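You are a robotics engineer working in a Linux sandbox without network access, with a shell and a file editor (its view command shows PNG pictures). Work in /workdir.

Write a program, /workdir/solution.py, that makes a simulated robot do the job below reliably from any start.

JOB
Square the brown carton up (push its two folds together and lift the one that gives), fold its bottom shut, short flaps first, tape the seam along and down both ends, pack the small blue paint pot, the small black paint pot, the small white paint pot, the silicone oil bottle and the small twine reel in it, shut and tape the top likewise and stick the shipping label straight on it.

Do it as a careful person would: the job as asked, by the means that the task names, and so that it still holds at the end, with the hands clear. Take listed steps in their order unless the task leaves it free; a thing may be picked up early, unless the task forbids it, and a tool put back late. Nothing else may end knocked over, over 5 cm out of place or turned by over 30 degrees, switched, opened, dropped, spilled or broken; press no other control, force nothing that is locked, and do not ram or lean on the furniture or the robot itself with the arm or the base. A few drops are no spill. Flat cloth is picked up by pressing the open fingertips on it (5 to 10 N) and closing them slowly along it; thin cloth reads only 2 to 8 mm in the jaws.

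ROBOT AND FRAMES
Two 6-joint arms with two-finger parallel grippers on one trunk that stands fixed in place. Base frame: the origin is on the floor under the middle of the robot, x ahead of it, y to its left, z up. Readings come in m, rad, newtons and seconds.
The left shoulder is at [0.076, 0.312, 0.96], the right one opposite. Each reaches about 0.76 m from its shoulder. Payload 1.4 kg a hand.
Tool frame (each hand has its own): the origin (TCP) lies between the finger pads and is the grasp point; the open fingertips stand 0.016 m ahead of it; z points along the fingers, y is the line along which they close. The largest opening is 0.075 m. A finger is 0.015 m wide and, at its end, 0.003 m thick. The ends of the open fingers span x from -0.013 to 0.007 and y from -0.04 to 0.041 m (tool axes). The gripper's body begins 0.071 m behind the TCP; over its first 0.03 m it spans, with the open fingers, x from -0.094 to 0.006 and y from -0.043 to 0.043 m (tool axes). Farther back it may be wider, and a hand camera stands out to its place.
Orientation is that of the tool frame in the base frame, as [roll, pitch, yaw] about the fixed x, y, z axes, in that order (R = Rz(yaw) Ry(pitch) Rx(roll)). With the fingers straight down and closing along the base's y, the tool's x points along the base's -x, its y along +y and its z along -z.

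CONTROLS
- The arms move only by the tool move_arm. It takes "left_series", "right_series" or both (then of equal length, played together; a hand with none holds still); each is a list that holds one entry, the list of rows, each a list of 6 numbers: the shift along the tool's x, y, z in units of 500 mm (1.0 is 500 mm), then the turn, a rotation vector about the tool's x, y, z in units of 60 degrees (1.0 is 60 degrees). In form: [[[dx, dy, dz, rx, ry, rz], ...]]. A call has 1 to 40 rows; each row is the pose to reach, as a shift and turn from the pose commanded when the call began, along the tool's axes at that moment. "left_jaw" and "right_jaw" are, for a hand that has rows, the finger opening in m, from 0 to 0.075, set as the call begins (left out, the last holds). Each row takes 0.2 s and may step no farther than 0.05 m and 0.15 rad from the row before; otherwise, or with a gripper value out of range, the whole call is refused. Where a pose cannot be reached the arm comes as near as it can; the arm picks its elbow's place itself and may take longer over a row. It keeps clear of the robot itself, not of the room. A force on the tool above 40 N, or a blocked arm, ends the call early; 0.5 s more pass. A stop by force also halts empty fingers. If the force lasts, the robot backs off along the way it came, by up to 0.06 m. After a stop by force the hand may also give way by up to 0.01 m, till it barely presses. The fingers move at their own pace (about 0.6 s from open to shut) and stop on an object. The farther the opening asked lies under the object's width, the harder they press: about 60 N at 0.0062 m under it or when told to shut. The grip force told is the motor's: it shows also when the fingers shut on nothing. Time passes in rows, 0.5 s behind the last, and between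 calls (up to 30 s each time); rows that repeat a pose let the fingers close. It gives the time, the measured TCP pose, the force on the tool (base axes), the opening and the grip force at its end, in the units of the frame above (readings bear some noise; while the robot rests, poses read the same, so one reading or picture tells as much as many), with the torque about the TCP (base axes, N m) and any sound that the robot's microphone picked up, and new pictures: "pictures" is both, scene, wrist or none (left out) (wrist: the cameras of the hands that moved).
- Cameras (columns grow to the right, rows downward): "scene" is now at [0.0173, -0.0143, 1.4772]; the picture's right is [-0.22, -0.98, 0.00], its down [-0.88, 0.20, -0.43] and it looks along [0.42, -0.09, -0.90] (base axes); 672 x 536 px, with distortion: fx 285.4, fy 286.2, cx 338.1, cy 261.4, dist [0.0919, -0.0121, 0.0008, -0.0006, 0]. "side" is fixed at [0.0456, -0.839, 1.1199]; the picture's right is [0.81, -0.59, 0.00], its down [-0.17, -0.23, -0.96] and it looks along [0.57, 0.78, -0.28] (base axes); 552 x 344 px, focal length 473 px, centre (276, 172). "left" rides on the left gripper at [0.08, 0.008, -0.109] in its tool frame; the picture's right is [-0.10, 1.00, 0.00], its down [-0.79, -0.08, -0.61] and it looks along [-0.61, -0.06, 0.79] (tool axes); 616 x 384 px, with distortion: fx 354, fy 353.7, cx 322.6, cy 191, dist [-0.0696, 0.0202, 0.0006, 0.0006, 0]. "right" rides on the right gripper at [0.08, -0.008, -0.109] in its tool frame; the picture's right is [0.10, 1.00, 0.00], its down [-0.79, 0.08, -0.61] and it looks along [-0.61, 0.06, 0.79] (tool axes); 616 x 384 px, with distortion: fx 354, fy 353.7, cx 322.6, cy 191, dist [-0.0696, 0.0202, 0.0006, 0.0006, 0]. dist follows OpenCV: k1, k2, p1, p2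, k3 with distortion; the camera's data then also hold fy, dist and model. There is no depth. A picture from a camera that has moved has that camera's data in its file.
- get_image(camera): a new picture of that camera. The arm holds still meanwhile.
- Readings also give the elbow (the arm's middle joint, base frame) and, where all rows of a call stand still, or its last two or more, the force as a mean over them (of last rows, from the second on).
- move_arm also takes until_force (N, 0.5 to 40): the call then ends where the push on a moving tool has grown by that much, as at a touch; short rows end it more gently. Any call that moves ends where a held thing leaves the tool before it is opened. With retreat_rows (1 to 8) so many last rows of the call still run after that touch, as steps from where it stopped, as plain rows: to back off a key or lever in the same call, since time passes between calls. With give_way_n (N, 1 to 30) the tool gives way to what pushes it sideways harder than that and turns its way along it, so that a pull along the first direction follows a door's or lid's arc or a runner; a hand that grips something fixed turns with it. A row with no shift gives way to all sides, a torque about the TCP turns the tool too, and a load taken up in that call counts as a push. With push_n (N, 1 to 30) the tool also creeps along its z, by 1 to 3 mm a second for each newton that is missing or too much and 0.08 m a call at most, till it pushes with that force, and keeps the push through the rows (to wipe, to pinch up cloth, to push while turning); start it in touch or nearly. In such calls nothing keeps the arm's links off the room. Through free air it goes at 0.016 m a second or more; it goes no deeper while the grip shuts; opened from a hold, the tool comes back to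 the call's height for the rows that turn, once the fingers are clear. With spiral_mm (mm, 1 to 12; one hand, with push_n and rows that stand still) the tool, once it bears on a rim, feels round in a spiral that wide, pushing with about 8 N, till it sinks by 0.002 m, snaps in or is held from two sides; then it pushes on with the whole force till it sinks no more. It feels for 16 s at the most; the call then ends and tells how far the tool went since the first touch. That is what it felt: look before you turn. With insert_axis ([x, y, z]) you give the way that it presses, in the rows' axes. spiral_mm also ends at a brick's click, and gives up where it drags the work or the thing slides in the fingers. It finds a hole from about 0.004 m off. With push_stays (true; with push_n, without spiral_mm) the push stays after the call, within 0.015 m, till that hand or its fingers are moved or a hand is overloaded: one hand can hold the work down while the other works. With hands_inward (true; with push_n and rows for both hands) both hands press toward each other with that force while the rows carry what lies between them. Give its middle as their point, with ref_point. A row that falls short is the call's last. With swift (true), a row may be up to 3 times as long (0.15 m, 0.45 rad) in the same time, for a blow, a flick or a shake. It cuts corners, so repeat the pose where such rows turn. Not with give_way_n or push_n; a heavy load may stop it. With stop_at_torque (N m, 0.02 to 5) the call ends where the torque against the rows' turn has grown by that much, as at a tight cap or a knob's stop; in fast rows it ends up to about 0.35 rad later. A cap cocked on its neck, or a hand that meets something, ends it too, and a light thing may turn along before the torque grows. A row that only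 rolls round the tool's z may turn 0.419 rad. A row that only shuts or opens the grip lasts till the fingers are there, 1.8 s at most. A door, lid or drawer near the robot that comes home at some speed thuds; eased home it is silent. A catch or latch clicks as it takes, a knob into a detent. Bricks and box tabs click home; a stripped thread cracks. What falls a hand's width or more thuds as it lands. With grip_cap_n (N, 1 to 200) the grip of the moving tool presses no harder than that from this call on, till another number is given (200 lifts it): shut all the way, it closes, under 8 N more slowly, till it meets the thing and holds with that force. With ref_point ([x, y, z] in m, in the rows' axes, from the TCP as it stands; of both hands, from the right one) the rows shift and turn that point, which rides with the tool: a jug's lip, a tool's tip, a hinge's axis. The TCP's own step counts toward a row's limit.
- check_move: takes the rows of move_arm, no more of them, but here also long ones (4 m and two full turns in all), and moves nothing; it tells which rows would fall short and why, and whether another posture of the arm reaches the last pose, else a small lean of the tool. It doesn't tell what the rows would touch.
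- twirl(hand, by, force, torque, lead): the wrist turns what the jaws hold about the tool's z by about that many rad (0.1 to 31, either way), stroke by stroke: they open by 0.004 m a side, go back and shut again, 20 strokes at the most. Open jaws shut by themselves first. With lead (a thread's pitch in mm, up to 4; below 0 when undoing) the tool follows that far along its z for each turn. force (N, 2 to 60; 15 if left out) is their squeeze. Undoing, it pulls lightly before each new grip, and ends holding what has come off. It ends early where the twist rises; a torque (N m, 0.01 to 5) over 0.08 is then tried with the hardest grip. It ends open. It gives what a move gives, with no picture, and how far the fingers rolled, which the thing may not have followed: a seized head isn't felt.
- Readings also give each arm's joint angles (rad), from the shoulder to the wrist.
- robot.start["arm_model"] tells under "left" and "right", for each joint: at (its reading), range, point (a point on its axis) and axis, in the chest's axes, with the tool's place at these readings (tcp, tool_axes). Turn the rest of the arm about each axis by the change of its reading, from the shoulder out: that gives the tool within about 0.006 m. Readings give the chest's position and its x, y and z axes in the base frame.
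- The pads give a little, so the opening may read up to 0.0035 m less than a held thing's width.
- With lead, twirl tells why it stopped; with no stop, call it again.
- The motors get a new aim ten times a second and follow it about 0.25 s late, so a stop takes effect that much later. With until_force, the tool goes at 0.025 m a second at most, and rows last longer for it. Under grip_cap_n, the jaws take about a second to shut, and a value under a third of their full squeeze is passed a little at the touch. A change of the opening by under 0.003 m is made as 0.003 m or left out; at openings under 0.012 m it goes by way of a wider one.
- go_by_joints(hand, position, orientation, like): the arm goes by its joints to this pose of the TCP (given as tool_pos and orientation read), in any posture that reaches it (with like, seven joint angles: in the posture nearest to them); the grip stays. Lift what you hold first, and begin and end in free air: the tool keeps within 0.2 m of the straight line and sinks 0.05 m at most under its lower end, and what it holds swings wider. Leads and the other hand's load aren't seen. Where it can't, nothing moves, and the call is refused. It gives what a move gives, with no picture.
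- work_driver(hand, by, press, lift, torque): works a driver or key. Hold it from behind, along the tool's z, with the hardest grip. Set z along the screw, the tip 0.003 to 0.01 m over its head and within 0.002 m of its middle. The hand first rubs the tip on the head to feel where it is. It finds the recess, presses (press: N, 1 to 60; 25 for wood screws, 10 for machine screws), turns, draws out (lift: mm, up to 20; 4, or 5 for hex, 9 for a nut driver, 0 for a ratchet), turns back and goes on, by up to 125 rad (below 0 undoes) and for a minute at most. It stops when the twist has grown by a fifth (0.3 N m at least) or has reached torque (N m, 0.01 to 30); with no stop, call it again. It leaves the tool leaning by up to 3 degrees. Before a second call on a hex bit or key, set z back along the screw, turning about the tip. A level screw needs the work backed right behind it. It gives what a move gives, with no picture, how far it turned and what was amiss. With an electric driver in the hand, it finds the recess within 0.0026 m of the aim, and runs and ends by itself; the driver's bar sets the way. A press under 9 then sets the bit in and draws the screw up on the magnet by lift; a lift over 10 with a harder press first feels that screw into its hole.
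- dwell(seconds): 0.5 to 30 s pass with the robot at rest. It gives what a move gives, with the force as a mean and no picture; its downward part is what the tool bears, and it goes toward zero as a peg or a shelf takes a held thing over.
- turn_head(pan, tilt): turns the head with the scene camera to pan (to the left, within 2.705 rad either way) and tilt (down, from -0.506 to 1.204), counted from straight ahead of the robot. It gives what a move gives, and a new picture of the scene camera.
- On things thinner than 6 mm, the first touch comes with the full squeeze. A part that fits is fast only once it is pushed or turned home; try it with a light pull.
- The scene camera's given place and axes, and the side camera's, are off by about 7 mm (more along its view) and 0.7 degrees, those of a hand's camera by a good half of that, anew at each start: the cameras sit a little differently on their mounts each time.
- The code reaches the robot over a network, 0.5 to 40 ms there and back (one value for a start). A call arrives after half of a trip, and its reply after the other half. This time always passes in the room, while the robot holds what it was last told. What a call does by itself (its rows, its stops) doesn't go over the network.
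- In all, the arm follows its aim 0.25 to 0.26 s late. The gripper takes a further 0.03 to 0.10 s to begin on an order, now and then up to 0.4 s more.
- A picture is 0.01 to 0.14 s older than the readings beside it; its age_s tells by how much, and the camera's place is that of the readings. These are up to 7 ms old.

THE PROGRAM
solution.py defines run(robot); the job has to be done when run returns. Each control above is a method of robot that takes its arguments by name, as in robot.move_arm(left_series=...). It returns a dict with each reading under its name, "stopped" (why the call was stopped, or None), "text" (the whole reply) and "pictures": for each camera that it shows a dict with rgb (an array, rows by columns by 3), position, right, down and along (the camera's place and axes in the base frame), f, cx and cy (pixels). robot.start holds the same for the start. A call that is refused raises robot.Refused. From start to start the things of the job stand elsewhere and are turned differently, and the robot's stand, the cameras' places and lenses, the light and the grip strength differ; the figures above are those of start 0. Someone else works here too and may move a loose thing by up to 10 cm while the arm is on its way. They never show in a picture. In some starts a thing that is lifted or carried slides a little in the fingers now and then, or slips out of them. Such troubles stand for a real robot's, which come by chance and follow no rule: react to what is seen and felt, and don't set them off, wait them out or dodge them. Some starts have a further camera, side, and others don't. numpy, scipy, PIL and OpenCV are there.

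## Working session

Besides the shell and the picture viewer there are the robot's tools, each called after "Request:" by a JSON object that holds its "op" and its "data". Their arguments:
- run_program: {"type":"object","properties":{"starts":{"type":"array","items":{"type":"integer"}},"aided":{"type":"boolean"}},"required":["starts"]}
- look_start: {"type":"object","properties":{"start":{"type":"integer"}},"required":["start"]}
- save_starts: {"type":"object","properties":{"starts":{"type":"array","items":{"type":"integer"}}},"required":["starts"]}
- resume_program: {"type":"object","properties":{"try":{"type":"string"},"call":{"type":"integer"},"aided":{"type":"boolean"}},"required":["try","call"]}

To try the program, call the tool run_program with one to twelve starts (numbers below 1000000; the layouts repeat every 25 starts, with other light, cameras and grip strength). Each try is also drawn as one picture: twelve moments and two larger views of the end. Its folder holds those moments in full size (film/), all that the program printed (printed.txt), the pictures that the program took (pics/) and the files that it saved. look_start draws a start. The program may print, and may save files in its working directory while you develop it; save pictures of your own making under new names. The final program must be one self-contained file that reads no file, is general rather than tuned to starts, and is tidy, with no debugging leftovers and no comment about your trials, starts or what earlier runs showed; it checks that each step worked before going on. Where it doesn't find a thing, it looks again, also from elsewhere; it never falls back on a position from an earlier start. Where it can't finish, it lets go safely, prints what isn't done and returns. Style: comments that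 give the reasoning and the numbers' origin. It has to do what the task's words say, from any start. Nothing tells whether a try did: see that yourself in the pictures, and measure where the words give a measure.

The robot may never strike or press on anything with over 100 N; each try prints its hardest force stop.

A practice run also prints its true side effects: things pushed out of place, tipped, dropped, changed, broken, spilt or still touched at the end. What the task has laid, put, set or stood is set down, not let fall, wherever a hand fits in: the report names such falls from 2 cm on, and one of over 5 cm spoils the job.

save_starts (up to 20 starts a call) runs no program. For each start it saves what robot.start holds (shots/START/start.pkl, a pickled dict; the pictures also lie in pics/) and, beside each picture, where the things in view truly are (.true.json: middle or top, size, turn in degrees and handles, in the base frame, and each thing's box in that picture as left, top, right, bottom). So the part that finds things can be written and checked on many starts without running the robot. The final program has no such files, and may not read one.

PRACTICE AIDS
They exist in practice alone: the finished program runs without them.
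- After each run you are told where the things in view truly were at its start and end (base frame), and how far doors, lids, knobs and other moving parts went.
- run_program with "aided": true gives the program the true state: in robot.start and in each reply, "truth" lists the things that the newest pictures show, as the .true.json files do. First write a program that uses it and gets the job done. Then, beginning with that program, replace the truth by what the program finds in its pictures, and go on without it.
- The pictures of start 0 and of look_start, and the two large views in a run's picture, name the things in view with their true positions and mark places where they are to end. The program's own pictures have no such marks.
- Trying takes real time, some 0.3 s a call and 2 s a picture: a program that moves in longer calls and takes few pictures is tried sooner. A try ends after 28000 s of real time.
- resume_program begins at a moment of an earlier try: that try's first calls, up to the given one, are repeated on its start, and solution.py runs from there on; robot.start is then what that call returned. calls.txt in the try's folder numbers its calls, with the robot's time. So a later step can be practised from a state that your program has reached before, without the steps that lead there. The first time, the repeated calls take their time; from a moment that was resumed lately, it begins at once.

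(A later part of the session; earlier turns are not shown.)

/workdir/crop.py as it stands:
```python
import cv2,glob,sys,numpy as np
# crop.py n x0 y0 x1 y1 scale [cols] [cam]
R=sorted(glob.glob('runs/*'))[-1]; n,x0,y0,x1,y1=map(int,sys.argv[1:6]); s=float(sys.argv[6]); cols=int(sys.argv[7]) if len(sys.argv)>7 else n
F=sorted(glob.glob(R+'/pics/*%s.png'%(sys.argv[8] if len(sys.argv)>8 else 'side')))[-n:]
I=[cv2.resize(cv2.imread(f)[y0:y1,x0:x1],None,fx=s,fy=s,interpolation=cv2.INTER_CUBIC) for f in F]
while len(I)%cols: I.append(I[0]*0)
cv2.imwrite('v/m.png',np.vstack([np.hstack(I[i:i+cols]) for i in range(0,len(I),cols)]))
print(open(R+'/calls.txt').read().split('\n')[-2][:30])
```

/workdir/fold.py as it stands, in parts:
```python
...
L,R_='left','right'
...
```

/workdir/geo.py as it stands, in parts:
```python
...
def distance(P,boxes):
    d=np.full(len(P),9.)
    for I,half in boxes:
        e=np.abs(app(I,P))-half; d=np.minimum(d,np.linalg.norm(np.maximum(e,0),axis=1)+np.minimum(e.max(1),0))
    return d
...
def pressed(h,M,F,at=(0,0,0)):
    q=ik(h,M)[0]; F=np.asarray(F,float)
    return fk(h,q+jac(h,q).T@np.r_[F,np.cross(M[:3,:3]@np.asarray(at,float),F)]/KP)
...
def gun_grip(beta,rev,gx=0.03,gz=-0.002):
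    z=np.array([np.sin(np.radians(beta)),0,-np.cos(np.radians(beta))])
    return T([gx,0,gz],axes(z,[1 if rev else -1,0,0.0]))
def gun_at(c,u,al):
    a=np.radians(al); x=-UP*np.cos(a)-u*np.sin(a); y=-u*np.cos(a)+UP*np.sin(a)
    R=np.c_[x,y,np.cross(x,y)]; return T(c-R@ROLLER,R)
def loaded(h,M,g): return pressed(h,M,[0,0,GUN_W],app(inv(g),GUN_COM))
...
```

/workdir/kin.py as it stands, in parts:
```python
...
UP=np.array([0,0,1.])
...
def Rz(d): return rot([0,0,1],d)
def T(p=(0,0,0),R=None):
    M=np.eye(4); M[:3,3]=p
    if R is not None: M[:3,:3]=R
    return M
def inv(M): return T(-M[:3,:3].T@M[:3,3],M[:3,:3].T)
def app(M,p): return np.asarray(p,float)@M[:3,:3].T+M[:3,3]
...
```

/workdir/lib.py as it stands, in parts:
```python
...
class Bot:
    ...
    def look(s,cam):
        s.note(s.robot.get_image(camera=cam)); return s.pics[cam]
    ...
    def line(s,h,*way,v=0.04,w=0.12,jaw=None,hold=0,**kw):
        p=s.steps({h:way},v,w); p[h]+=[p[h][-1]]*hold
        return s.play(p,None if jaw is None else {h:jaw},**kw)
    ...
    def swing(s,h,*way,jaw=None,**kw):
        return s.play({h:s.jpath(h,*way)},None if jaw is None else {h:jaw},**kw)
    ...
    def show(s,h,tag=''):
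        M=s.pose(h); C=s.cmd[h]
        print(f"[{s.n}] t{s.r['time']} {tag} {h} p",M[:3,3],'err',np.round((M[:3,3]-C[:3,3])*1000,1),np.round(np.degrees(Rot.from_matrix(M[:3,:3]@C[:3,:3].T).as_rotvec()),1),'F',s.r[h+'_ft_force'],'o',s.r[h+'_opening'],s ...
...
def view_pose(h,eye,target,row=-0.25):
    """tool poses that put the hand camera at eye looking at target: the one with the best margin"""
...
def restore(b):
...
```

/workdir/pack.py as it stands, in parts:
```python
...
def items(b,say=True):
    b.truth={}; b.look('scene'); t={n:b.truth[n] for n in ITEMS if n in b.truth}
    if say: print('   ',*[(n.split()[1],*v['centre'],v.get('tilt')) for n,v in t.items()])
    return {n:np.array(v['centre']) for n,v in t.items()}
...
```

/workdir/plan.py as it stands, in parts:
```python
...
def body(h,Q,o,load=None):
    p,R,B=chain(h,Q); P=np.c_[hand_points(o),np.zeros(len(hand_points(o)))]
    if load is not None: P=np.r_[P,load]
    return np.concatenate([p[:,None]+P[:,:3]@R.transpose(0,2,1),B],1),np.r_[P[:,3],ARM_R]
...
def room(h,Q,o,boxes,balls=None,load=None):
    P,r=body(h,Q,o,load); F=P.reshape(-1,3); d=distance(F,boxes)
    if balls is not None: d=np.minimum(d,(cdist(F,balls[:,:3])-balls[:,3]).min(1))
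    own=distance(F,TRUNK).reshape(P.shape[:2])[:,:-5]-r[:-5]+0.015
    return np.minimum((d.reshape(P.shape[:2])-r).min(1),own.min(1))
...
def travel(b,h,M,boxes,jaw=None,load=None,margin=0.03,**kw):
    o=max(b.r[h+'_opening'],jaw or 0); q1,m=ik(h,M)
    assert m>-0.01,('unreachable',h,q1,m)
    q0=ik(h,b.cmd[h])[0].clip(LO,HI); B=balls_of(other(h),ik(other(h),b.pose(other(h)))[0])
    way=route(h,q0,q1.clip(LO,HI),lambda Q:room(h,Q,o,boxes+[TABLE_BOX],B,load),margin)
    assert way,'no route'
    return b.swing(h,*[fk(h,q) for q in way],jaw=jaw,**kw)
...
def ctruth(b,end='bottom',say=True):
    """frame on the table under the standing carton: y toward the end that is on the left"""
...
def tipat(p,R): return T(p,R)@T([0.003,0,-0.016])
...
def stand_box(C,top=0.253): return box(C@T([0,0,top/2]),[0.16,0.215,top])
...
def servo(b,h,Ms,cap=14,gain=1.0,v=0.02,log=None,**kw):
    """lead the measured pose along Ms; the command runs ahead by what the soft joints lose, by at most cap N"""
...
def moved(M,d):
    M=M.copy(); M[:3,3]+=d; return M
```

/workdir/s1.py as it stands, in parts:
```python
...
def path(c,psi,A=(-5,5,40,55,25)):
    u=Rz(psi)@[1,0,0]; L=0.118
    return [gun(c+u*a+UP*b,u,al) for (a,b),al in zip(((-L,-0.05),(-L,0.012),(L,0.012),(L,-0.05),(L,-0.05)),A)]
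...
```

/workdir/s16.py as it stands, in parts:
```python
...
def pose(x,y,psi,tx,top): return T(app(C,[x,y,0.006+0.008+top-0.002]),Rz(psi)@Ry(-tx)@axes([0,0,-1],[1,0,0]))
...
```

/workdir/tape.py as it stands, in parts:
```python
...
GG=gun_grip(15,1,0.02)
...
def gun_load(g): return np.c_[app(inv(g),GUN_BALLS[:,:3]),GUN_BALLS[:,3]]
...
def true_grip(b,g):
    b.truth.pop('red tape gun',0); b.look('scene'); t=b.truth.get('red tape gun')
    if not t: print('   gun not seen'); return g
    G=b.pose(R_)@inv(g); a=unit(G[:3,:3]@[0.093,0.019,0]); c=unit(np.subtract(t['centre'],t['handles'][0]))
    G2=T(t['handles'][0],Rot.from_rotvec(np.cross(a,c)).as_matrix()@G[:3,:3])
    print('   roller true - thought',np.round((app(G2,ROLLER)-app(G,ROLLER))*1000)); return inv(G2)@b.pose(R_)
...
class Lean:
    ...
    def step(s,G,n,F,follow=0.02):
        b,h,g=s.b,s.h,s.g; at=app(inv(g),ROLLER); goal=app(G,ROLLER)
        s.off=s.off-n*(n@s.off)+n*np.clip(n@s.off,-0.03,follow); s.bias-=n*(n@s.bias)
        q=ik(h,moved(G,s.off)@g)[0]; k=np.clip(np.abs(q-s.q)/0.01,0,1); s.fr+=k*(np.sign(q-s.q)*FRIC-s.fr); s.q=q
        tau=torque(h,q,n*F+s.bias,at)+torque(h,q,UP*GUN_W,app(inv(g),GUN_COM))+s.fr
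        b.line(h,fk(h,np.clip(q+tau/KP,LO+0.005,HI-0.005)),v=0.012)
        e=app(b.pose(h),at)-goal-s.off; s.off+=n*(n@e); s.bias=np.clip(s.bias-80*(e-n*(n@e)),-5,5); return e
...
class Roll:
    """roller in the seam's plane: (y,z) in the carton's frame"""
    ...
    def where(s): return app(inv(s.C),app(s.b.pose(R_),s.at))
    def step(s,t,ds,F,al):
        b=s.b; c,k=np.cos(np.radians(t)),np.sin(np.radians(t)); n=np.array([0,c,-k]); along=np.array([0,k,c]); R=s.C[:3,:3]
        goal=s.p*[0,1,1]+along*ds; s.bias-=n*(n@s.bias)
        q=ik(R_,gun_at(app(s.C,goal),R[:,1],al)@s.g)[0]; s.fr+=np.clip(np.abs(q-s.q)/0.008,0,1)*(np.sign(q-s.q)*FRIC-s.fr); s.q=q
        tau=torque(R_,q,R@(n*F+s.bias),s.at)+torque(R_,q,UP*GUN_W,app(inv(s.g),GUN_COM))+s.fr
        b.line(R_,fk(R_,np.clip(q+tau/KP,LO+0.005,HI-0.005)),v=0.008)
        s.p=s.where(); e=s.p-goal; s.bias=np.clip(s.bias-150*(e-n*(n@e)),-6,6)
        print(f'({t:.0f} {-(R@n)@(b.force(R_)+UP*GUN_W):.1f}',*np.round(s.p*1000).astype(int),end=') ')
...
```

View /workdir/v/m.png

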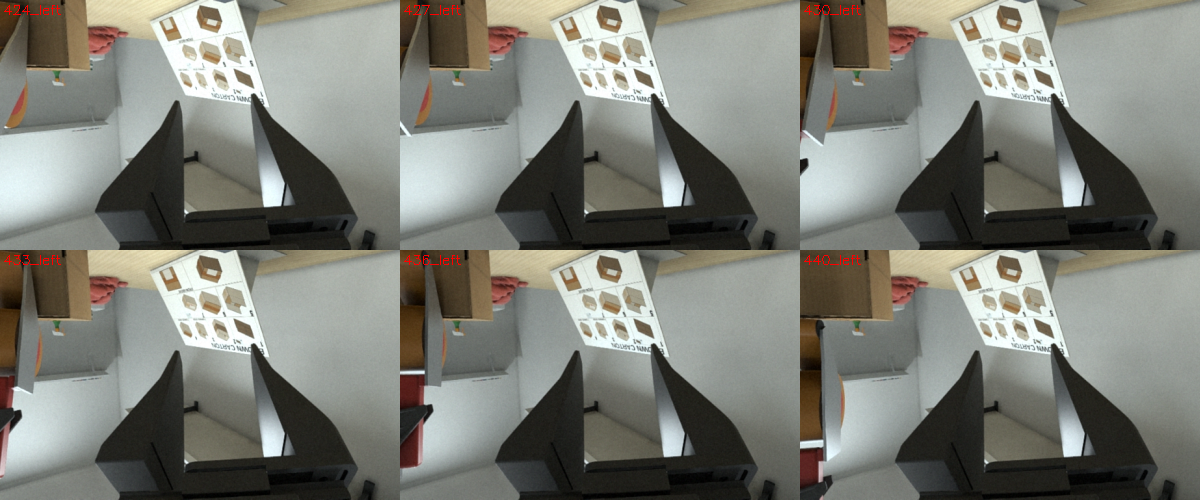

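```bash
cd /workdir && python3 - <<'E'
import cv2,glob,numpy as np
F=sorted(glob.glob('runs/045_start15/pics/*left.png'))
I=[cv2.resize(cv2.imread(f)[0:200,0:110][::-1,::-1],None,fx=1.8,fy=1.8,interpolation=cv2.INTER_CUBIC) for f in F]
cv2.imwrite('v/m.png',np.clip(np.hstack(I)*1.5,0,255).astype(np.uint8))
E
```

```text
(no output)
```

View /workdir/v/m.png

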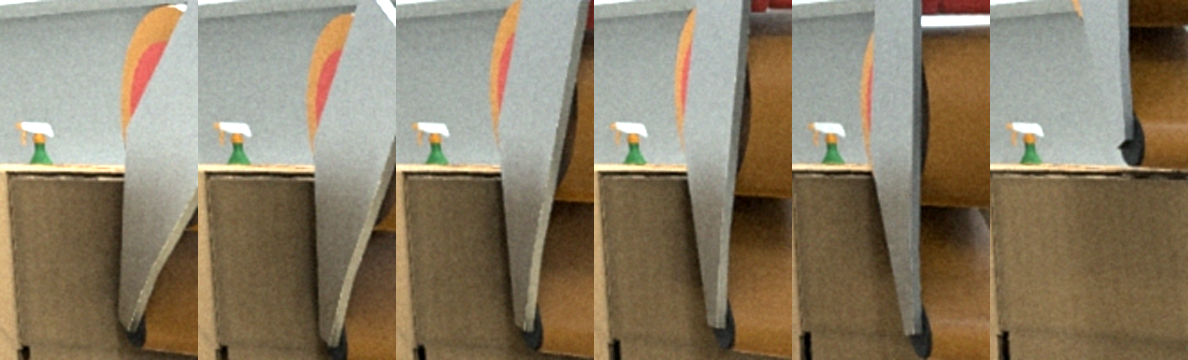

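```bash
cd /workdir && cat > s18.py <<'E'
from pack import *
import sys
def hands(h,Q,o=0,load=None):
    P,r=body(h,Q,o,load); return P,r
def search(cx,cy,yaw,H,al,beta=15):
    C=T([cx,cy,0.74],Rz(yaw)); g=gun_grip(beta,1,0.02); u=C[:3,1]
    Gs=[gun_at(app(C,[0,y,z]),u,al)@g for y,z in ((0.08,H+0.015),(0.118,H+0.01),(0.118,H-0.055))]
    Gs+=[pressed(R_,Gs[1],-UP*2,app(inv(g),ROLLER)),pressed(R_,Gs[2],-u*4+UP*3.7,app(inv(g),ROLLER))]
    QR,m=iks(R_,Gs)
    own=room(R_,QR[:3],0.022,[TABLE_BOX]+ITEMS15[1:2],None,None).min()
    if m.min()<0.03: return ('R',round(m.min(),2))
    B,rb=body(R_,QR,0.022,gun_load(g)); B=B[:,::1].reshape(-1,3); rb=np.tile(rb,len(QR)); res=[]
    opts=list(itertools.product((-0.055,0.055),(-0.08,-0.03,0.03,0.08),range(-110,30,15),(20,35,50,65,80),(-135,-90,-45,0,45,90,135)))
    Ms=np.array([tipat(app(C,[x,y,H+0.004]),aim(hd,t,r)) for x,y,hd,t,r in opts]); q,mm=iks(L,Ms); ok=np.where(mm>0.05)[0]
    A,ra=body(L,q[ok],0)
    from scipy.spatial import cKDTree
    k=np.full(len(ok),9.)
    for r0 in np.unique(rb):
        d=cKDTree(B[rb==r0]).query(A.reshape(-1,3))[0].reshape(A.shape[:2])-ra-r0; k=np.minimum(k,d.min(1))
    for i in np.argsort(-k)[:60]:
        j=ok[i]; M=Ms[j]; c=distance(app(M,DENSE[DENSE[:,2]<-0.03]),[stand_box(C,H)]).min()
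        q2,m2=ik(L,pressed(L,M,-UP*9))
        if c<0.003 or m2<0.02: continue
        A2,_=body(L,q2,0); k2=(cdist(A2[0],B)-ra[:,None]-rb).min()
        res.append((round(min(k[i],k2+0.01)*1000),)+opts[j])
    res.sort(key=lambda x:-x[0]); return round(m.min(),2),round(own*1000),res[:2]
if __name__=='__main__':
  for H in (0.101,0.177):
    for yaw in (-15,5,25):
        for al in (50,70,90): print(H,yaw,al,search(0.46,-0.225,yaw,H,al),flush=True)
E
time python3 s18.py
```

```text
0.101 -15 50 (np.float64(0.11), 103, [(40, -0.055, -0.03, -5, 80, 135), (34, -0.055, -0.08, -35, 80, 90)])
0.101 -15 70 ('R', np.float64(-0.18))
0.101 -15 90 ('R', np.float64(-0.46))
0.101 5 50 (np.float64(0.3), 69, [(8, -0.055, -0.08, -5, 80, -90), (1, -0.055, -0.08, -35, 80, 90)])
0.101 5 70 (np.float64(0.18), 54, [(-26, -0.055, 0.08, -65, 35, 0), (-28, -0.055, 0.08, -50, 35, 0)])
0.101 5 90 (np.float64(0.16), 35, [(8, -0.055, 0.08, -35, 35, 0), (7, -0.055, 0.08, -50, 35, 0)])
0.101 25 50 (np.float64(0.51), 31, [(14, 0.055, 0.08, -110, 80, -45), (14, 0.055, 0.08, -110, 80, 0)])
0.101 25 70 (np.float64(0.35), 13, [(7, 0.055, 0.08, -95, 65, -45), (5, 0.055, 0.08, -110, 80, 0)])
0.101 25 90 ('R', np.float64(-0.02))
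0.177 -15 50 ('R', np.float64(-0.13))
0.177 -15 70 ('R', np.float64(-0.33))
0.177 -15 90 ('R', np.float64(-0.32))
0.177 5 50 (np.float64(0.3), 79, [(16, -0.055, -0.08, -5, 80, -90), (9, -0.055, -0.08, -35, 80, 90)])
0.177 5 70 (np.float64(0.18), 53, [(-34, -0.055, 0.08, -65, 35, 0), (-37, -0.055, -0.08, -5, 80, -90)])
0.177 5 90 (np.float64(0.16), 46, [(12, -0.055, 0.08, -35, 35, 0), (10, -0.055, 0.03, -65, 50, 0)])
0.177 25 50 (np.float64(0.51), 61, [(11, 0.055, 0.08, -95, 80, -90), (9, 0.055, 0.08, -110, 80, 0)])
0.177 25 70 (np.float64(0.35), 13, [(-10, 0.055, 0.08, -110, 80, 45), (-11, 0.055, 0.08, -95, 65, 0)])
0.177 25 90 (np.float64(0.14), -1, [(21, 0.055, 0.08, -110, 80, 0), (16, -0.055, 0.03, -35, 50, 0)])
real	0m7.728s
user	0m7.330s
sys	0m0.179s
```

```bash
cd /workdir && cat > s19.py <<'E'
from pack import *
import sys
from scipy.optimize import differential_evolution as de
D3=DENSE[DENSE[:,2]<-0.03][::3]
def parts(v,rev,Hs=(0.101,0.177)):
    cx,cy,yaw,al,beta,gx,al0=v[:7]; C=T([cx,cy,0.74],Rz(yaw)); g=gun_grip(beta,rev,gx); u=C[:3,1]; out={}
    for k,H in enumerate(Hs):
        x,y,hd,t,r=v[7+5*k:12+5*k]
        Gs=[gun_at(app(C,[0,yy,z]),u,a)@g for yy,z,a in ((0.118,H+0.01,al),(0.118,H-0.055,al),(-0.118,H-0.055,0),(-0.118,H+0.015,0),(-0.05,H+0.015,al0),(0.135,H-0.05,25))]
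        QR,m=iks(R_,Gs); QR=QR.clip(LO,HI); B,rb=body(R_,QR,0.022,gun_load(g))
        own=(distance(B.reshape(-1,3),TRUNK).reshape(B.shape[:2])[:,:-5]-rb[:-5]).min()
        M=tipat(app(C,[x,y,H+0.004]),aim(hd,t,r)); q,ml=ik(L,M); q=q.clip(LO,HI); q2=q+jac(L,q).T@np.r_[0,0,-9,0,0,0]/KP
        A,ra=body(L,np.array([q,q2]),0); ownl=(distance(A.reshape(-1,3),TRUNK).reshape(A.shape[:2])[:,:-5]-ra[:-5]).min()
        kk=[(cdist(a,B[:2].reshape(-1,3))-ra[:,None]-np.tile(rb,2)).min() for a in A]
        c=distance(app(M,D3),[stand_box(C,H)]).min()
        out[H]=dict(mr=m.min()*0.4,own=own+0.02,ml=min(ml,(q2-LO).min(),(HI-q2).min())*0.4,ownl=ownl+0.02,k=kk[0],k2=kk[1]+0.01,c=c*6)
    return out
def f(v,rev,Hs): return -min(min(d.values()) for d in parts(v,rev,Hs).values())
if __name__=='__main__':
  rev=int(sys.argv[1])
  for yr in ((-25,10),(10,70)):
   for alr in ((46,60),(60,120)):
    Hs=(0.101,)
    r=de(f,[(0.44,0.52),(-0.28,-0.2),yr,alr,(-25,35),(-0.02,0.03),(0,30)]+[(-0.06,0.06),(-0.09,0.09),(-130,30),(10,85),(-180,180)],args=(rev,Hs),popsize=8,maxiter=70,seed=0,polish=False,tol=0,strategy='best1bin')
    print(rev,round(-r.fun*1000),np.round(r.x,3).tolist(),{k:round(x*1000) for k,x in parts(r.x,rev,Hs)[0.101].items()},flush=True)
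E
export OMP_NUM_THREADS=1; (python3 s19.py 0 > /tmp/a0 &  python3 s19.py 1 > /tmp/a1; wait); cat /tmp/a0 /tmp/a1
```

```text
0 -304 [0.44, -0.28, 9.997, 55.685, -24.978, -0.012, 27.438, -0.01, -0.008, -102.977, 81.538, 11.399] {'mr': -304, 'own': 44, 'ml': 84, 'ownl': 121, 'k': -61, 'k2': -48, 'c': 12}
0 -304 [0.44, -0.28, 9.981, 111.687, -24.991, 0.005, 29.884, 0.024, 0.068, -85.393, 70.055, -121.857] {'mr': -304, 'own': 42, 'ml': 113, 'ownl': 141, 'k': -19, 'k2': -20, 'c': 60}
0 -28 [0.451, -0.254, 64.804, 46.485, 34.879, 0.025, 27.178, 0.004, -0.085, -75.589, 68.737, 78.672] {'mr': -28, 'own': -3, 'ml': 61, 'ownl': 114, 'k': 34, 'k2': 29, 'c': 22}
0 -66 [0.44, -0.239, 68.621, 88.835, 28.352, -0.0, 5.913, -0.025, 0.027, -61.607, 81.063, -9.249] {'mr': -48, 'own': -66, 'ml': 248, 'ownl': 94, 'k': -28, 'k2': -6, 'c': 1}
1 60 [0.511, -0.275, -12.784, 46.077, 17.803, 0.018, 15.523, -0.06, -0.002, -27.459, 83.193, -104.773] {'mr': 134, 'own': 132, 'ml': 61, 'ownl': 65, 'k': 60, 'k2': 84, 'c': 94}
1 45 [0.518, -0.204, 1.349, 110.468, -12.828, -0.005, 20.124, -0.053, 0.006, -58.698, 45.822, -4.657] {'mr': 52, 'own': 45, 'ml': 128, 'ownl': 111, 'k': 47, 'k2': 45, 'c': 181}
1 59 [0.493, -0.219, 42.633, 46.194, 34.388, 0.024, 10.054, 0.056, 0.007, -95.198, 84.649, -15.809] {'mr': 68, 'own': 59, 'ml': 89, 'ownl': 167, 'k': 59, 'k2': 65, 'c': 63}
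1 43 [0.508, -0.203, 12.129, 114.039, -6.169, 0.0, 25.596, -0.059, -0.04, -69.034, 53.277, -22.414] {'mr': 47, 'own': 50, 'ml': 59, 'ownl': 107, 'k': 43, 'k2': 44, 'c': 128}
```

```bash
cd /workdir && cat > s20.py <<'E'
from s19 import *
for cx,cy,yaw,al in eval(sys.argv[1]):
  for H in (0.101,0.177):
    F=lambda w:np.r_[cx,cy,yaw,al,15,0.02,12,w]
    def f2(w):
        d=parts(F(w),1,(H,))[H]; return -min(d[k] for k in ('ml','ownl','k','k2','c'))
    r=de(f2,[(-0.062,-0.04),(-0.07,0.07),(-70,20),(45,85),(-140,140)],popsize=8,maxiter=25,seed=0,polish=False,tol=0)
    print(cx,cy,yaw,al,H,round(-r.fun*1000),np.round(r.x,2).tolist(),{k:round(x*1000) for k,x in parts(F(r.x),1,(H,))[H].items() if k in('mr','own','k')},flush=True)
E
export OMP_NUM_THREADS=1; (python3 s20.py "[(.46,-.225,5,40),(.46,-.225,-5,45),(.46,-.225,-5,40)]" > /tmp/a0 &  python3 s20.py "[(.48,-.23,-5,45),(.48,-.23,-5,40),(.49,-.24,-10,42)]" > /tmp/a1; wait); cat /tmp/a0 /tmp/a1
```

```text
0.46 -0.225 5 40 0.101 23 [-0.05, -0.06, -33.55, 84.76, 114.06] {'mr': 200, 'own': 96, 'k': 26}
0.46 -0.225 5 40 0.177 39 [-0.05, 0.06, -16.29, 84.59, -103.48] {'mr': 200, 'own': 111, 'k': 39}
0.46 -0.225 -5 45 0.101 27 [-0.04, 0.01, -27.42, 83.86, 115.24] {'mr': 142, 'own': 90, 'k': 27}
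0.46 -0.225 -5 45 0.177 42 [-0.05, 0.05, -2.39, 83.83, 113.41] {'mr': 142, 'own': 90, 'k': 42}
0.46 -0.225 -5 40 0.101 33 [-0.06, 0.06, -21.26, 79.77, -99.19] {'mr': 158, 'own': 94, 'k': 33}
0.46 -0.225 -5 40 0.177 54 [-0.06, 0.02, -22.67, 82.73, -103.66] {'mr': 158, 'own': 97, 'k': 54}
0.48 -0.23 -5 45 0.101 35 [-0.05, 0.03, -22.14, 84.73, 118.28] {'mr': 155, 'own': 97, 'k': 36}
0.48 -0.23 -5 45 0.177 48 [-0.05, 0.05, -9.35, 82.82, 123.14] {'mr': 155, 'own': 97, 'k': 48}
0.48 -0.23 -5 40 0.101 39 [-0.06, -0.02, -15.95, 84.55, -104.04] {'mr': 173, 'own': 101, 'k': 39}
0.48 -0.23 -5 40 0.177 54 [-0.05, -0.02, -34.07, 83.33, 109.14] {'mr': 173, 'own': 102, 'k': 54}
0.49 -0.24 -10 42 0.101 51 [-0.06, 0.01, -15.32, 84.86, -104.45] {'mr': 155, 'own': 111, 'k': 51}
0.49 -0.24 -10 42 0.177 65 [-0.06, 0.02, -19.41, 84.93, -103.63] {'mr': 103, 'own': 110, 'k': 65}
```

```bash
cd /workdir && cat >> tape.py <<'E'
def strip_start(r,H):
    for i in range(2): r.step(0,0,4,0)
    while r.p[2]<H-0.02: r.step(0,0.01,4,0)
    wall=r.p[1]
    while r.p[2]<H+0.011 and r.p[1]<wall+0.01: r.step(0,0.005,2.5,0)
    r.bias[1:]=0; print()
    r.step(90,wall+0.014-r.p[1],3,1); r.step(90,0.003,6,2); return wall
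E
cat > solution.py <<'E'
import sys; sys.path.insert(0,'/workdir')
from pack import *
def run(robot):
    sys.stdout=open('out.txt','w',buffering=1)
    b=Bot(robot); restore(b); H=0.101; end='top'; h=R_
    C=T([0.462,-0.222,0.74],Rz(5)); u=C[:3,1]; g=true_grip(b,GG); A=lambda y,z,al:gun_at(app(C,[0,y,z]),u,al)@g
    servo(b,h,[A(-0.125,H-0.055,0)]*2,cap=12); r=Roll(b,C,g)
    wall=strip_start(r,H)
    while r.p[1]<wall+0.05: r.step(90,0.012,6,4)
    print(); ctruth(b,end); b.look('side')
    M=b.pose(L); b.line(L,M,moved(M,[0,0.07,0.015]),v=0.02)
    M=tipat(app(C,[-0.055,-0.04,H+0.004]),aim(-30,83,114)); gun=[box(b.pose(h)@inv(g)@T([0.1,0.01,0]),[0.3,0.14,0.06])]
    travel(b,L,moved(M,UP*0.025),[stand_box(C,H)]+gun,jaw=0,margin=0.015); servo(b,L,[M]); b.line(L,pressed(L,b.pose(L),-UP*12,[0,0,0.016]),v=0.012); b.show(L); b.look('side')
    while r.p[1]<0.08: r.step(90,0.015,6,np.interp(r.p[1],[-0.05,0.075],[6,40]))
    print(); ctruth(b,end); b.look('side'); true_grip(b,g); top=r.p[2]
    while r.p[2]>top-0.003 and r.p[1]<0.14: r.step(90,0.005,5,41)
    r.bias[1:]=0; print(); ctruth(b,end)
    while r.p[2]>H-0.052: r.step(180,0.006 if r.p[2]>H-0.005 else 0.01,3.5,42)
    print(); ctruth(b,end); b.look('side'); true_grip(b,g)
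    for al in (34,26): r.step(180,0,2,al); b.look('side')
    p=r.p; b.line(h,loaded(h,A(p[1]+0.04,p[2]+0.03,20),g)); ctruth(b,end); b.look('side'); b.line(h,loaded(h,A(p[1]+0.04,H+0.1,10),g)); ctruth(b,end); b.look('side'); b.look('right')
    b.line(L,b.pose(L),moved(b.pose(L),[-0.03,0.03,0.02])); b.line(h,loaded(h,A(-0.1,H+0.1,0),g)); b.look('side')
    travel(b,L,view_pose(L,[0.4,0.12,0.98],app(C,[0,0.1,0.06]))[1],[stand_box(C,H)]+ITEMS15[1:2]); b.look('left')
E
python3 dry.py 054_start15 722 0.462,-0.222,5 2>&1 | tail -5
```

```text
    ~~~~~~^^^^^^^^^^^^^^^^^^^^^^^^^^^^^^^^^^^^^^^^^^^^^^^^^^^^^^^^^^^^^^^
  File "/workdir/plan.py", line 54, in travel
    assert way,'no route'
           ^^^
AssertionError: no route
```

Request:
{"op": "resume_program", "data": {"try": "runs/054_start15", "call": 749, "aided": true}}

```text
start 15: the program ran to its end; ended at 802 s after 80 calls; force stops 0; side effects: pk gun is still touched; picture: runs/056_start15/film.png
truly, at the start (base frame, m): brown carton middle [0.475, -0.122, 0.742], turned -90.0 degrees; small blue paint pot middle [0.383, 0.095, 0.776], turned 95.0 degrees; brown carton inside top [0.43, -0.122, 0.821], turned -90.0 degrees; small black paint pot middle [0.366, 0.171, 0.776], turned 103.0 degrees; small white paint pot middle [0.349, 0.247, 0.776], turned 111.0 degrees; silicone oil bottle middle [0.454, 0.144, 0.783], turned 103.0 degrees; small twine reel middle [0.434, 0.232, 0.772], turned -77.0 degrees; shipping label middle [0.589, 0.14, 0.815], turned -90.0 degrees; brown carton left bottom flap middle [0.389, -0.094, 0.748], turned to 0.0 degrees (shut 90.0, open 0.0); brown carton front bottom flap middle [0.385, -0.122, 0.742], turned to 0.0 degrees (shut 90.0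, open 0.0); brown carton left wall middle [0.475, -0.094, 0.748], turned to 2.0 degrees (shut 90.0, open 0.0); brown carton back bottom flap middle [0.385, -0.277, 0.751], turned to 0.0 degrees (shut 90.0, open 0.0); brown carton right bottom flap middle [0.389, -0.305, 0.744], turned to -0.0 degrees (shut 90.0, open 0.0); brown carton back wall middle [0.475, -0.277, 0.751], turned to 178.0 degrees (shut 90.0, open 0.0); brown carton right wall middle [0.475, -0.305, 0.744], turned to 2.0 degrees (shut 90.0, open 0.0); brown carton left top flap middle [0.561, -0.094, 0.748], turned to 0.0 degrees (shut 90.0, open 0.0)
truly, at the end (base frame, m): brown carton middle [0.583, -0.14, 0.792], turned -80.0 degrees; shipping label middle [0.589, 0.14, 0.815], turned -90.0 degrees; red tape gun middle [0.472, -0.374, 1.071], turned 44.0 degrees; brown carton left wall middle [0.487, -0.052, 0.792], turned to 87.5 degrees (shut 90.0, open 0.0); brown carton left top flap middle [0.496, -0.089, 0.831], turned to 102.3 degrees (shut 90.0, open 0.0); brown carton left bottom flap middle [0.496, -0.09, 0.745], turned to 89.7 degrees (shut 90.0, open 0.0); brown carton front top flap middle [0.544, -0.147, 0.843], turned to 90.0 degrees (shut 90.0, open 0.0); brown carton back top flap middle [0.467, -0.167, 0.843], turned to 90.0 degrees (shut 90.0, open 0.0); label feeder middle [0.615, 0.14, 0.777], turned -90.0 degrees; brown carton back wall middle [0.428, -0.174, 0.792], turned to 92.5 degrees (shut 90.0, open 0.0); order board middle [0.407, 0.18, 0.743], turned 102.0 degrees; brown carton right top flap middle [0.516, -0.224, 0.839], turned to 89.7 degrees (shut 90.0, open 0.0); brown carton right wall middle [0.524, -0.262, 0.792], turned to 87.5 degrees (shut 90.0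, open 0.0); yellow towel middle [0.685, 0.336, 0.762], its own corners [[0.629, 0.38, 0.741], [0.591, 0.296, 0.768], [0.617, 0.269, 0.741], [0.825, 0.274, 0.743]], 28% lying open; carton leaflet middle [0.855, -0.21, 0.873], turned -90.0 degrees
truly, parts that move: brown carton left bottom flap turns from 90 (shut) to 0 (open) degrees: 0 at the start, 0 to 89.7 on the way, 89.7 at the end; brown carton front bottom flap turns from 90 (shut) to 0 (open) degrees: 0 at the start, 0 to 0 on the way, 0 at the end; brown carton left wall turns from 90 (shut) to 0 (open) degrees: 2 at the start, 2 to 87.5 on the way, 87.5 at the end; brown carton back bottom flap turns from 90 (shut) to 0 (open) degrees: 0 at the start, 0 to 0 on the way, 0 at the end; brown carton right bottom flap turns from 90 (shut) to 0 (open) degrees: -0 at the start, -0 to -0 on the way, -0 at the end; brown carton back wall turns from 90 (shut) to 0 (open) degrees: 178 at the start, 92.5 to 178 on the way, 92.5 at the end; brown carton right wall turns from 90 (shut) to 0 (open) degrees: 2 at the start, 2 to 87.5 on the way, 87.5 at the end; brown carton left top flap turns from 90 (shut) to 0 (open) degrees: 0 at the start, 0 to 102.5 on the way, 102.3 at the end
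```

```bash
cd /workdir && cat runs/056_start15/out.txt && python3 crop.py 10 150 80 420 320 0.9 5
```

```text
restored from /workdir/runs/054_start15/log.pkl
   roller true - thought [-24.  23.   3.]
   r off [ 1. -1.  6.] F [-1.1, 0.5, -4.3]
(0 1.7 -3 -113 50) (0 4.6 6 -111 56) (0 4.6 -6 -110 60) (0 3.8 -2 -110 69) (0 5.1 4 -110 83) (0 3.0 1 -111 88) (0 3.3 -1 -111 92) (0 1.4 -2 -111 96) (0 2.4 0 -111 101) (0 1.7 2 -108 109) (0 1.5 1 -103 118) 
(90 2.3 -1 -99 119) (90 4.8 -4 -94 116) (90 5.9 -1 -82 116) (90 5.1 -1 -71 116) (90 6.0 -1 -57 116) 
   C [ 0.462 -0.221  0.839] 5 bt=90.2 ft=90.2 lt=102.5 rt=89.9 lw=87.5 rw=87.5
   l off [-4. -7. 33.] F [-4.0, 2.4, 6.2]
  SHORT left row 2 (row 2: the arm would meet the robot's body; short by 0.011 m and 0.035 rad)
[22] t752.8  left p [ 0.395 -0.263  0.881] err [0. 0. 0.] [0. 0. 0.] F [-2.8, 1.6, 5.7] o 0.0 24.9 
(90 5.4 -1 -45 115) (90 4.3 -2 -29 114) (90 3.7 3 -14 114) (90 4.1 4 0 113) (90 3.8 2 16 113) (90 5.0 1 28 112) (90 5.4 1 43 112) (90 5.2 0 58 112) (90 5.2 2 70 111) (90 5.2 5 89 112) 
   C [ 0.464 -0.227  0.839] 9 bt=90.2 ft=90.0 lt=102.5 rt=89.9 lw=87.5 rw=87.5
   roller true - thought [-14.  -3.   5.]
(90 1.1 9 98 113) (90 1.8 1 100 112) (90 3.3 2 102 111) (90 3.0 1 109 111) (90 1.0 2 117 107) 
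   C [ 0.464 -0.227  0.839] 9 bt=90.2 ft=90.0 lt=102.5 rt=89.9 lw=87.5 rw=87.5
(180 -0.7 -15 73 133) (180 0.9 -19 40 118) (180 0.8 -7 16 113) (180 2.6 2 -3 113) (180 0.5 2 -19 113) (180 2.3 1 -34 112) (180 1.0 2 -49 112) (180 1.2 -1 -66 112) (180 2.2 -1 -81 112) (180 1.4 1 -97 112) (180 1.0 2 -111 113) (180 -0.7 -20 -131 87) (180 -0.1 14 -128 77) (180 -0.6 -1 -138 62) (180 0.5 0 -149 50) (180 0.1 2 -157 40) 
   C [ 0.464 -0.227  0.839] 9 bt=90.1 ft=90.0 lt=102.4 rt=89.8 lw=87.5 rw=87.5
   roller true - thought [-10.   1.   1.]
(180 -0.0 9 -156 38) (180 1.3 -5 -163 29)    C [ 0.464 -0.227  0.839] 9 bt=90.0 ft=90.0 lt=102.4 rt=89.7 lw=87.5 rw=87.5
   C [ 0.464 -0.227  0.839] 9 bt=90.0 ft=90.0 lt=102.4 rt=89.7 lw=87.5 rw=87.5
  SHORT left row 2 (row 2: the arm would meet the robot's body; short by 0.024 m and 0.017 rad)
829 802.0 s get_image
```

View /workdir/v/m.png

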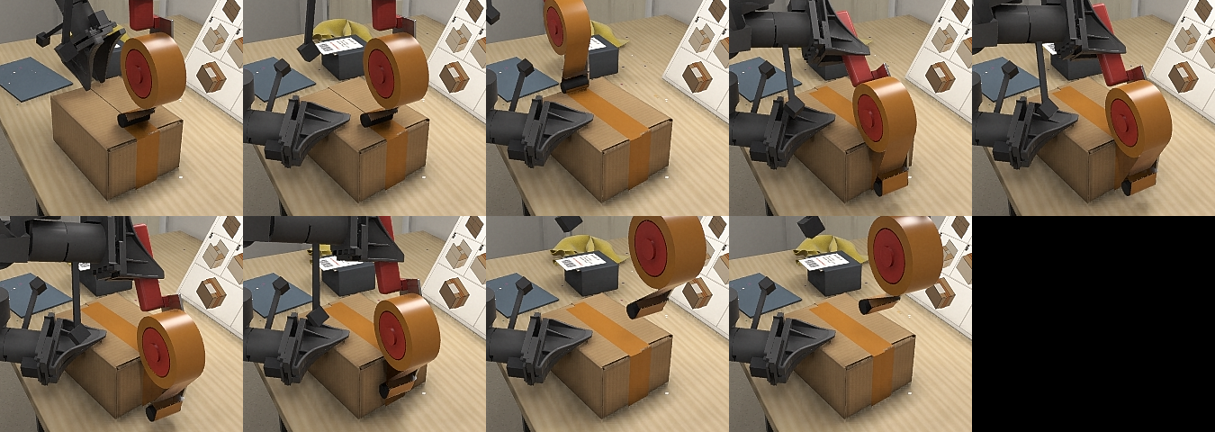

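```bash
cd /workdir && cat > solution.py <<'E'
import sys; sys.path.insert(0,'/workdir')
from pack import *
def run(robot):
    sys.stdout=open('out.txt','w',buffering=1)
    b=Bot(robot); restore(b); H=0.101; end='top'; h=R_
    C=T([0.462,-0.222,0.74],Rz(5)); u=C[:3,1]; g=true_grip(b,GG); A=lambda y,z,al:gun_at(app(C,[0,y,z]),u,al)@g
    servo(b,h,[A(-0.125,H-0.055,0)]*2,cap=12); r=Roll(b,C,g)
    wall=strip_start(r,H)
    while r.p[1]<wall+0.05: r.step(90,0.012,6,4)
    print(); ctruth(b,end)
    M=b.pose(L); b.line(L,M,moved(M,[0,0.07,0.015]),v=0.02); b.swing(L,T([0.36,0.3,0.9],aim(-30,45)))
    while r.p[1]<0.08: r.step(90,0.015,6,np.interp(r.p[1],[-0.05,0.075],[6,42]))
    print(); ctruth(b,end); b.look('side'); true_grip(b,g); top=r.p[2]
    while r.p[2]>top-0.011 and r.p[1]<0.14: r.step(90,0.005 if r.p[2]>top-0.003 else 0.002,5,44)
    r.bias[1:]=[0,-2.5]; print(); ctruth(b,end)
    for i in range(9):
        r.step(180,0.007,2,45)
        if r.p[2]<H-0.052 or r.p[1]<0.07: break
    print(); ctruth(b,end); b.look('side'); true_grip(b,g)
    p=r.p; b.line(h,loaded(h,A(p[1]+0.03,p[2],45),g)); ctruth(b,end); b.look('side'); b.line(h,loaded(h,A(p[1]+0.04,H+0.1,30),g)); ctruth(b,end); b.look('side')
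    b.line(h,loaded(h,A(-0.1,H+0.1,0),g)); b.look('side')
    travel(b,L,view_pose(L,[0.4,0.1,0.95],app(C,[0,0.1,0.06]))[1],[stand_box(C,H)]+ITEMS15[1:2]); b.look('left')
E
```

```text
(no output)
```

Request:
{"op": "resume_program", "data": {"try": "runs/054_start15", "call": 749, "aided": true}}

```text
start 15: the program ran to its end; ended at 817 s after 88 calls; force stops 0; side effects: pk goods was pushed out of place; picture: runs/057_start15/film.png
truly, at the start (base frame, m): brown carton middle [0.475, -0.122, 0.742], turned -90.0 degrees; small blue paint pot middle [0.383, 0.095, 0.776], turned 95.0 degrees; brown carton inside top [0.43, -0.122, 0.821], turned -90.0 degrees; small black paint pot middle [0.366, 0.171, 0.776], turned 103.0 degrees; small white paint pot middle [0.349, 0.247, 0.776], turned 111.0 degrees; silicone oil bottle middle [0.454, 0.144, 0.783], turned 103.0 degrees; small twine reel middle [0.434, 0.232, 0.772], turned -77.0 degrees; shipping label middle [0.589, 0.14, 0.815], turned -90.0 degrees; brown carton left bottom flap middle [0.389, -0.094, 0.748], turned to 0.0 degrees (shut 90.0, open 0.0); brown carton front bottom flap middle [0.385, -0.122, 0.742], turned to 0.0 degrees (shut 90.0, open 0.0); brown carton left wall middle [0.475, -0.094, 0.748], turned to 2.0 degrees (shut 90.0, open 0.0); brown carton back bottom flap middle [0.385, -0.277, 0.751], turned to 0.0 degrees (shut 90.0, open 0.0); brown carton right bottom flap middle [0.389, -0.305, 0.744], turned to -0.0 degrees (shut 90.0, open 0.0); brown carton back wall middle [0.475, -0.277, 0.751], turned to 178.0 degrees (shut 90.0, open 0.0); brown carton right wall middle [0.475, -0.305, 0.744], turned to 2.0 degrees (shut 90.0, open 0.0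); brown carton left top flap middle [0.561, -0.094, 0.748], turned to 0.0 degrees (shut 90.0, open 0.0)
truly, at the end (base frame, m): brown carton middle [0.489, 0.14, 0.792], turned -87.0 degrees; small white paint pot middle [0.448, 0.131, 0.773], turned 57.0 degrees; shipping label middle [0.589, 0.14, 0.815], turned -90.0 degrees; brown carton right top flap middle [0.412, 0.064, 0.84], turned to 88.5 degrees (shut 90.0, open 0.0); brown carton right wall middle [0.416, 0.025, 0.792], turned to 87.5 degrees (shut 90.0, open 0.0); brown carton front top flap middle [0.46, 0.138, 0.87], turned to 47.2 degrees (shut 90.0, open 0.0); brown carton back top flap middle [0.357, 0.126, 0.873], turned to 40.2 degrees (shut 90.0, open 0.0); brown carton back wall middle [0.331, 0.124, 0.793], turned to 92.5 degrees (shut 90.0, open 0.0); brown carton left top flap middle [0.408, 0.2, 0.831], turned to 101.8 degrees (shut 90.0, open 0.0); label feeder middle [0.615, 0.14, 0.777], turned -90.0 degrees; red tape gun middle [0.613, -0.257, 0.769], turned 154.0 degrees; brown carton left bottom flap middle [0.408, 0.199, 0.746], turned to 89.7 degrees (shut 90.0, open 0.0); brown carton left wall middle [0.404, 0.239, 0.793], turned to 87.5 degrees (shut 90.0, open 0.0); carton leaflet middle [0.856, -0.21, 0.873], turned -90.0 degrees; order board middle [0.369, 0.349, 0.743], turned 99.0 degrees
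truly, parts that move: brown carton left bottom flap turns from 90 (shut) to 0 (open) degrees: 0 at the start, 0 to 89.7 on the way, 89.7 at the end; brown carton front bottom flap turns from 90 (shut) to 0 (open) degrees: 0 at the start, 0 to 0 on the way, 0 at the end; brown carton left wall turns from 90 (shut) to 0 (open) degrees: 2 at the start, 2 to 87.5 on the way, 87.5 at the end; brown carton back bottom flap turns from 90 (shut) to 0 (open) degrees: 0 at the start, 0 to 0 on the way, 0 at the end; brown carton right bottom flap turns from 90 (shut) to 0 (open) degrees: -0 at the start, -0 to -0 on the way, -0 at the end; brown carton back wall turns from 90 (shut) to 0 (open) degrees: 178 at the start, 92.5 to 178 on the way, 92.5 at the end; brown carton right wall turns from 90 (shut) to 0 (open) degrees: 2 at the start, 2 to 87.5 on the way, 87.5 at the end; brown carton left top flap turns from 90 (shut) to 0 (open) degrees: 0 at the start, 0 to 102.5 on the way, 101.8 at the end
```

```bash
cd /workdir && R=$(ls -d runs/* | tail -1); cat $R/out.txt; python3 crop.py 4 150 40 420 320 0.9 4; python3 - <<E
import cv2,glob,numpy as np
a=cv2.imread('v/m.png'); b=cv2.imread(sorted(glob.glob('$R/pics/*left.png'))[-1]); b=cv2.resize(b,None,fx=a.shape[0]/384,fy=a.shape[0]/384); cv2.imwrite('v/m.png',np.hstack([a,b[:a.shape[0]]]))
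E
```

```text
restored from /workdir/runs/054_start15/log.pkl
   roller true - thought [-24.  23.   3.]
   r off [ 1. -0.  6.] F [-0.2, 0.1, -4.0]
(0 2.0 -3 -113 49) (0 4.2 5 -111 55) (0 5.7 -5 -110 61) (0 3.2 0 -110 71) (0 4.6 1 -110 82) (0 1.1 0 -111 87) (0 2.9 0 -111 92) (0 1.8 0 -111 97) (0 2.5 0 -111 101) (0 2.7 2 -110 107) (0 2.6 1 -105 116) 
(90 -0.1 -8 -109 108) (90 1.7 -29 -112 77) (90 0.8 5 -111 73) (90 1.8 5 -108 70) (90 1.2 -1 -103 60) (90 1.9 0 -101 53) (90 1.2 1 -100 48) (90 1.8 1 -100 43) (90 1.2 0 -100 38) (90 1.7 0 -100 32) (90 1.2 0 -99 27) (90 2.0 0 -99 22) (90 1.0 -1 -99 16) (90 2.9 0 -99 13) (90 3.0 5 -99 13) (90 4.3 5 -99 12) (90 4.9 5 -98 12) (90 5.6 4 -98 12) (90 5.4 4 -98 12) (90 6.7 4 -98 12) (90 5.9 4 -98 11) (90 7.8 4 -98 11) (90 8.3 3 -98 11) (90 10.1 4 -98 11) (90 8.9 3 -98 11) (90 9.0 3 -98 10) (90 9.4 3 -97 10) (90 10.4 3 -97 10)   STOP stopped in row 1 (right hand): the arm was blocked; the commanded pose is now the measured one
(90 4.7 5 -113 13)   STOP stopped in row 13 (right hand): the arm was blocked; the commanded pose is now the measured one
(90 5.7 -4 -118 13) (90 11.6 -8 -103 10) (90 8.7 -3 -92 11) (90 8.6 -5 -81 11) (90 9.1 -6 -73 11) (90 5.5 -5 -63 11) (90 7.6 -4 -48 12) 
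   C [ 0.464 -0.166  0.839] 0 bt=80.5 ft=76.7 lt=102.5 rt=89.5 lw=87.5 rw=87.5
(90 4.7 -14 33 13) (90 2.8 -35 6 8) (90 -1.3 8 71 12) (90 1.3 -26 47 12) (90 -1.0 10 103 10) 
   C [0.429 0.021 0.839] 5 bt=44.0 ft=55.8 lt=102.2 rt=88.6 lw=87.5 rw=87.5
   roller true - thought [-7. -4.  2.]
(90 1.4 -23 65 19) (90 0.2 15 116 13) (90 0.7 -25 81 16) (90 -0.1 12 127 12) (90 0.2 -21 95 16) (90 1.1 7 125 11) (90 2.4 -10 112 12) (90 -0.2 3 128 9) (90 1.8 -4 127 11) (90 2.3 -3 128 11) (90 0.9 -2 130 11) (90 2.2 0 149 9) 
   C [0.42  0.097 0.839] 8 bt=40.1 ft=68.5 lt=102.0 rt=88.5 lw=87.5 rw=87.5
(180 -3.8 1 147 13) 
   C [0.42  0.1   0.839] 9 bt=40.1 ft=68.6 lt=102.0 rt=88.5 lw=87.5 rw=87.5
   roller true - thought [-11.  -2.   2.]
   C [0.404 0.133 0.839] 6 bt=40.1 ft=59.4 lt=102.0 rt=88.5 lw=87.5 rw=87.5
   C [0.404 0.133 0.839] 6 bt=40.1 ft=53.3 lt=102.0 rt=88.5 lw=87.5 rw=87.5
  STOP stopped in row 7 (right hand): the held thing left the tool; the commanded pose is now the meas
837 816.6 s get_image
```

View /workdir/v/m.png

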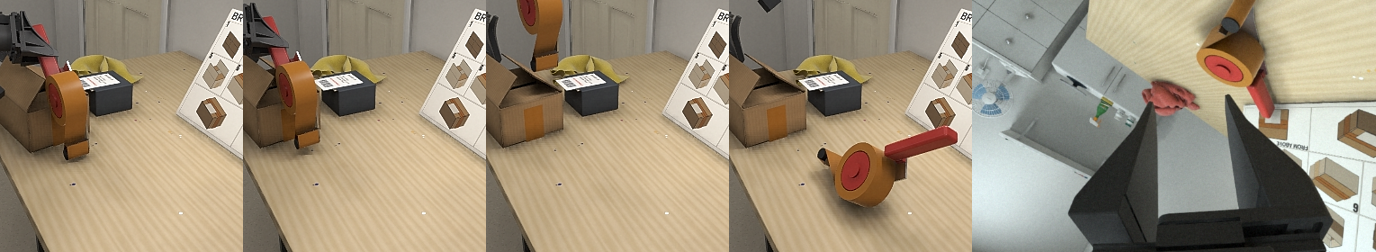

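```bash
cd /workdir && python3 - <<'E'
import cv2,glob,numpy as np
F=sorted(glob.glob('runs/044_start15/pics/*side.png'))+sorted(glob.glob('runs/045_start15/pics/*side.png'))
F=[F[i] for i in (0,1,2,3,4,5,6,7)]
I=[cv2.resize(cv2.imread(f)[90:230,190:340],None,fx=2,fy=2,interpolation=cv2.INTER_CUBIC) for f in F]
cv2.imwrite('v/m.png',np.vstack([np.hstack(I[:4]),np.hstack(I[4:])]))
E
```

```text
(no output)
```

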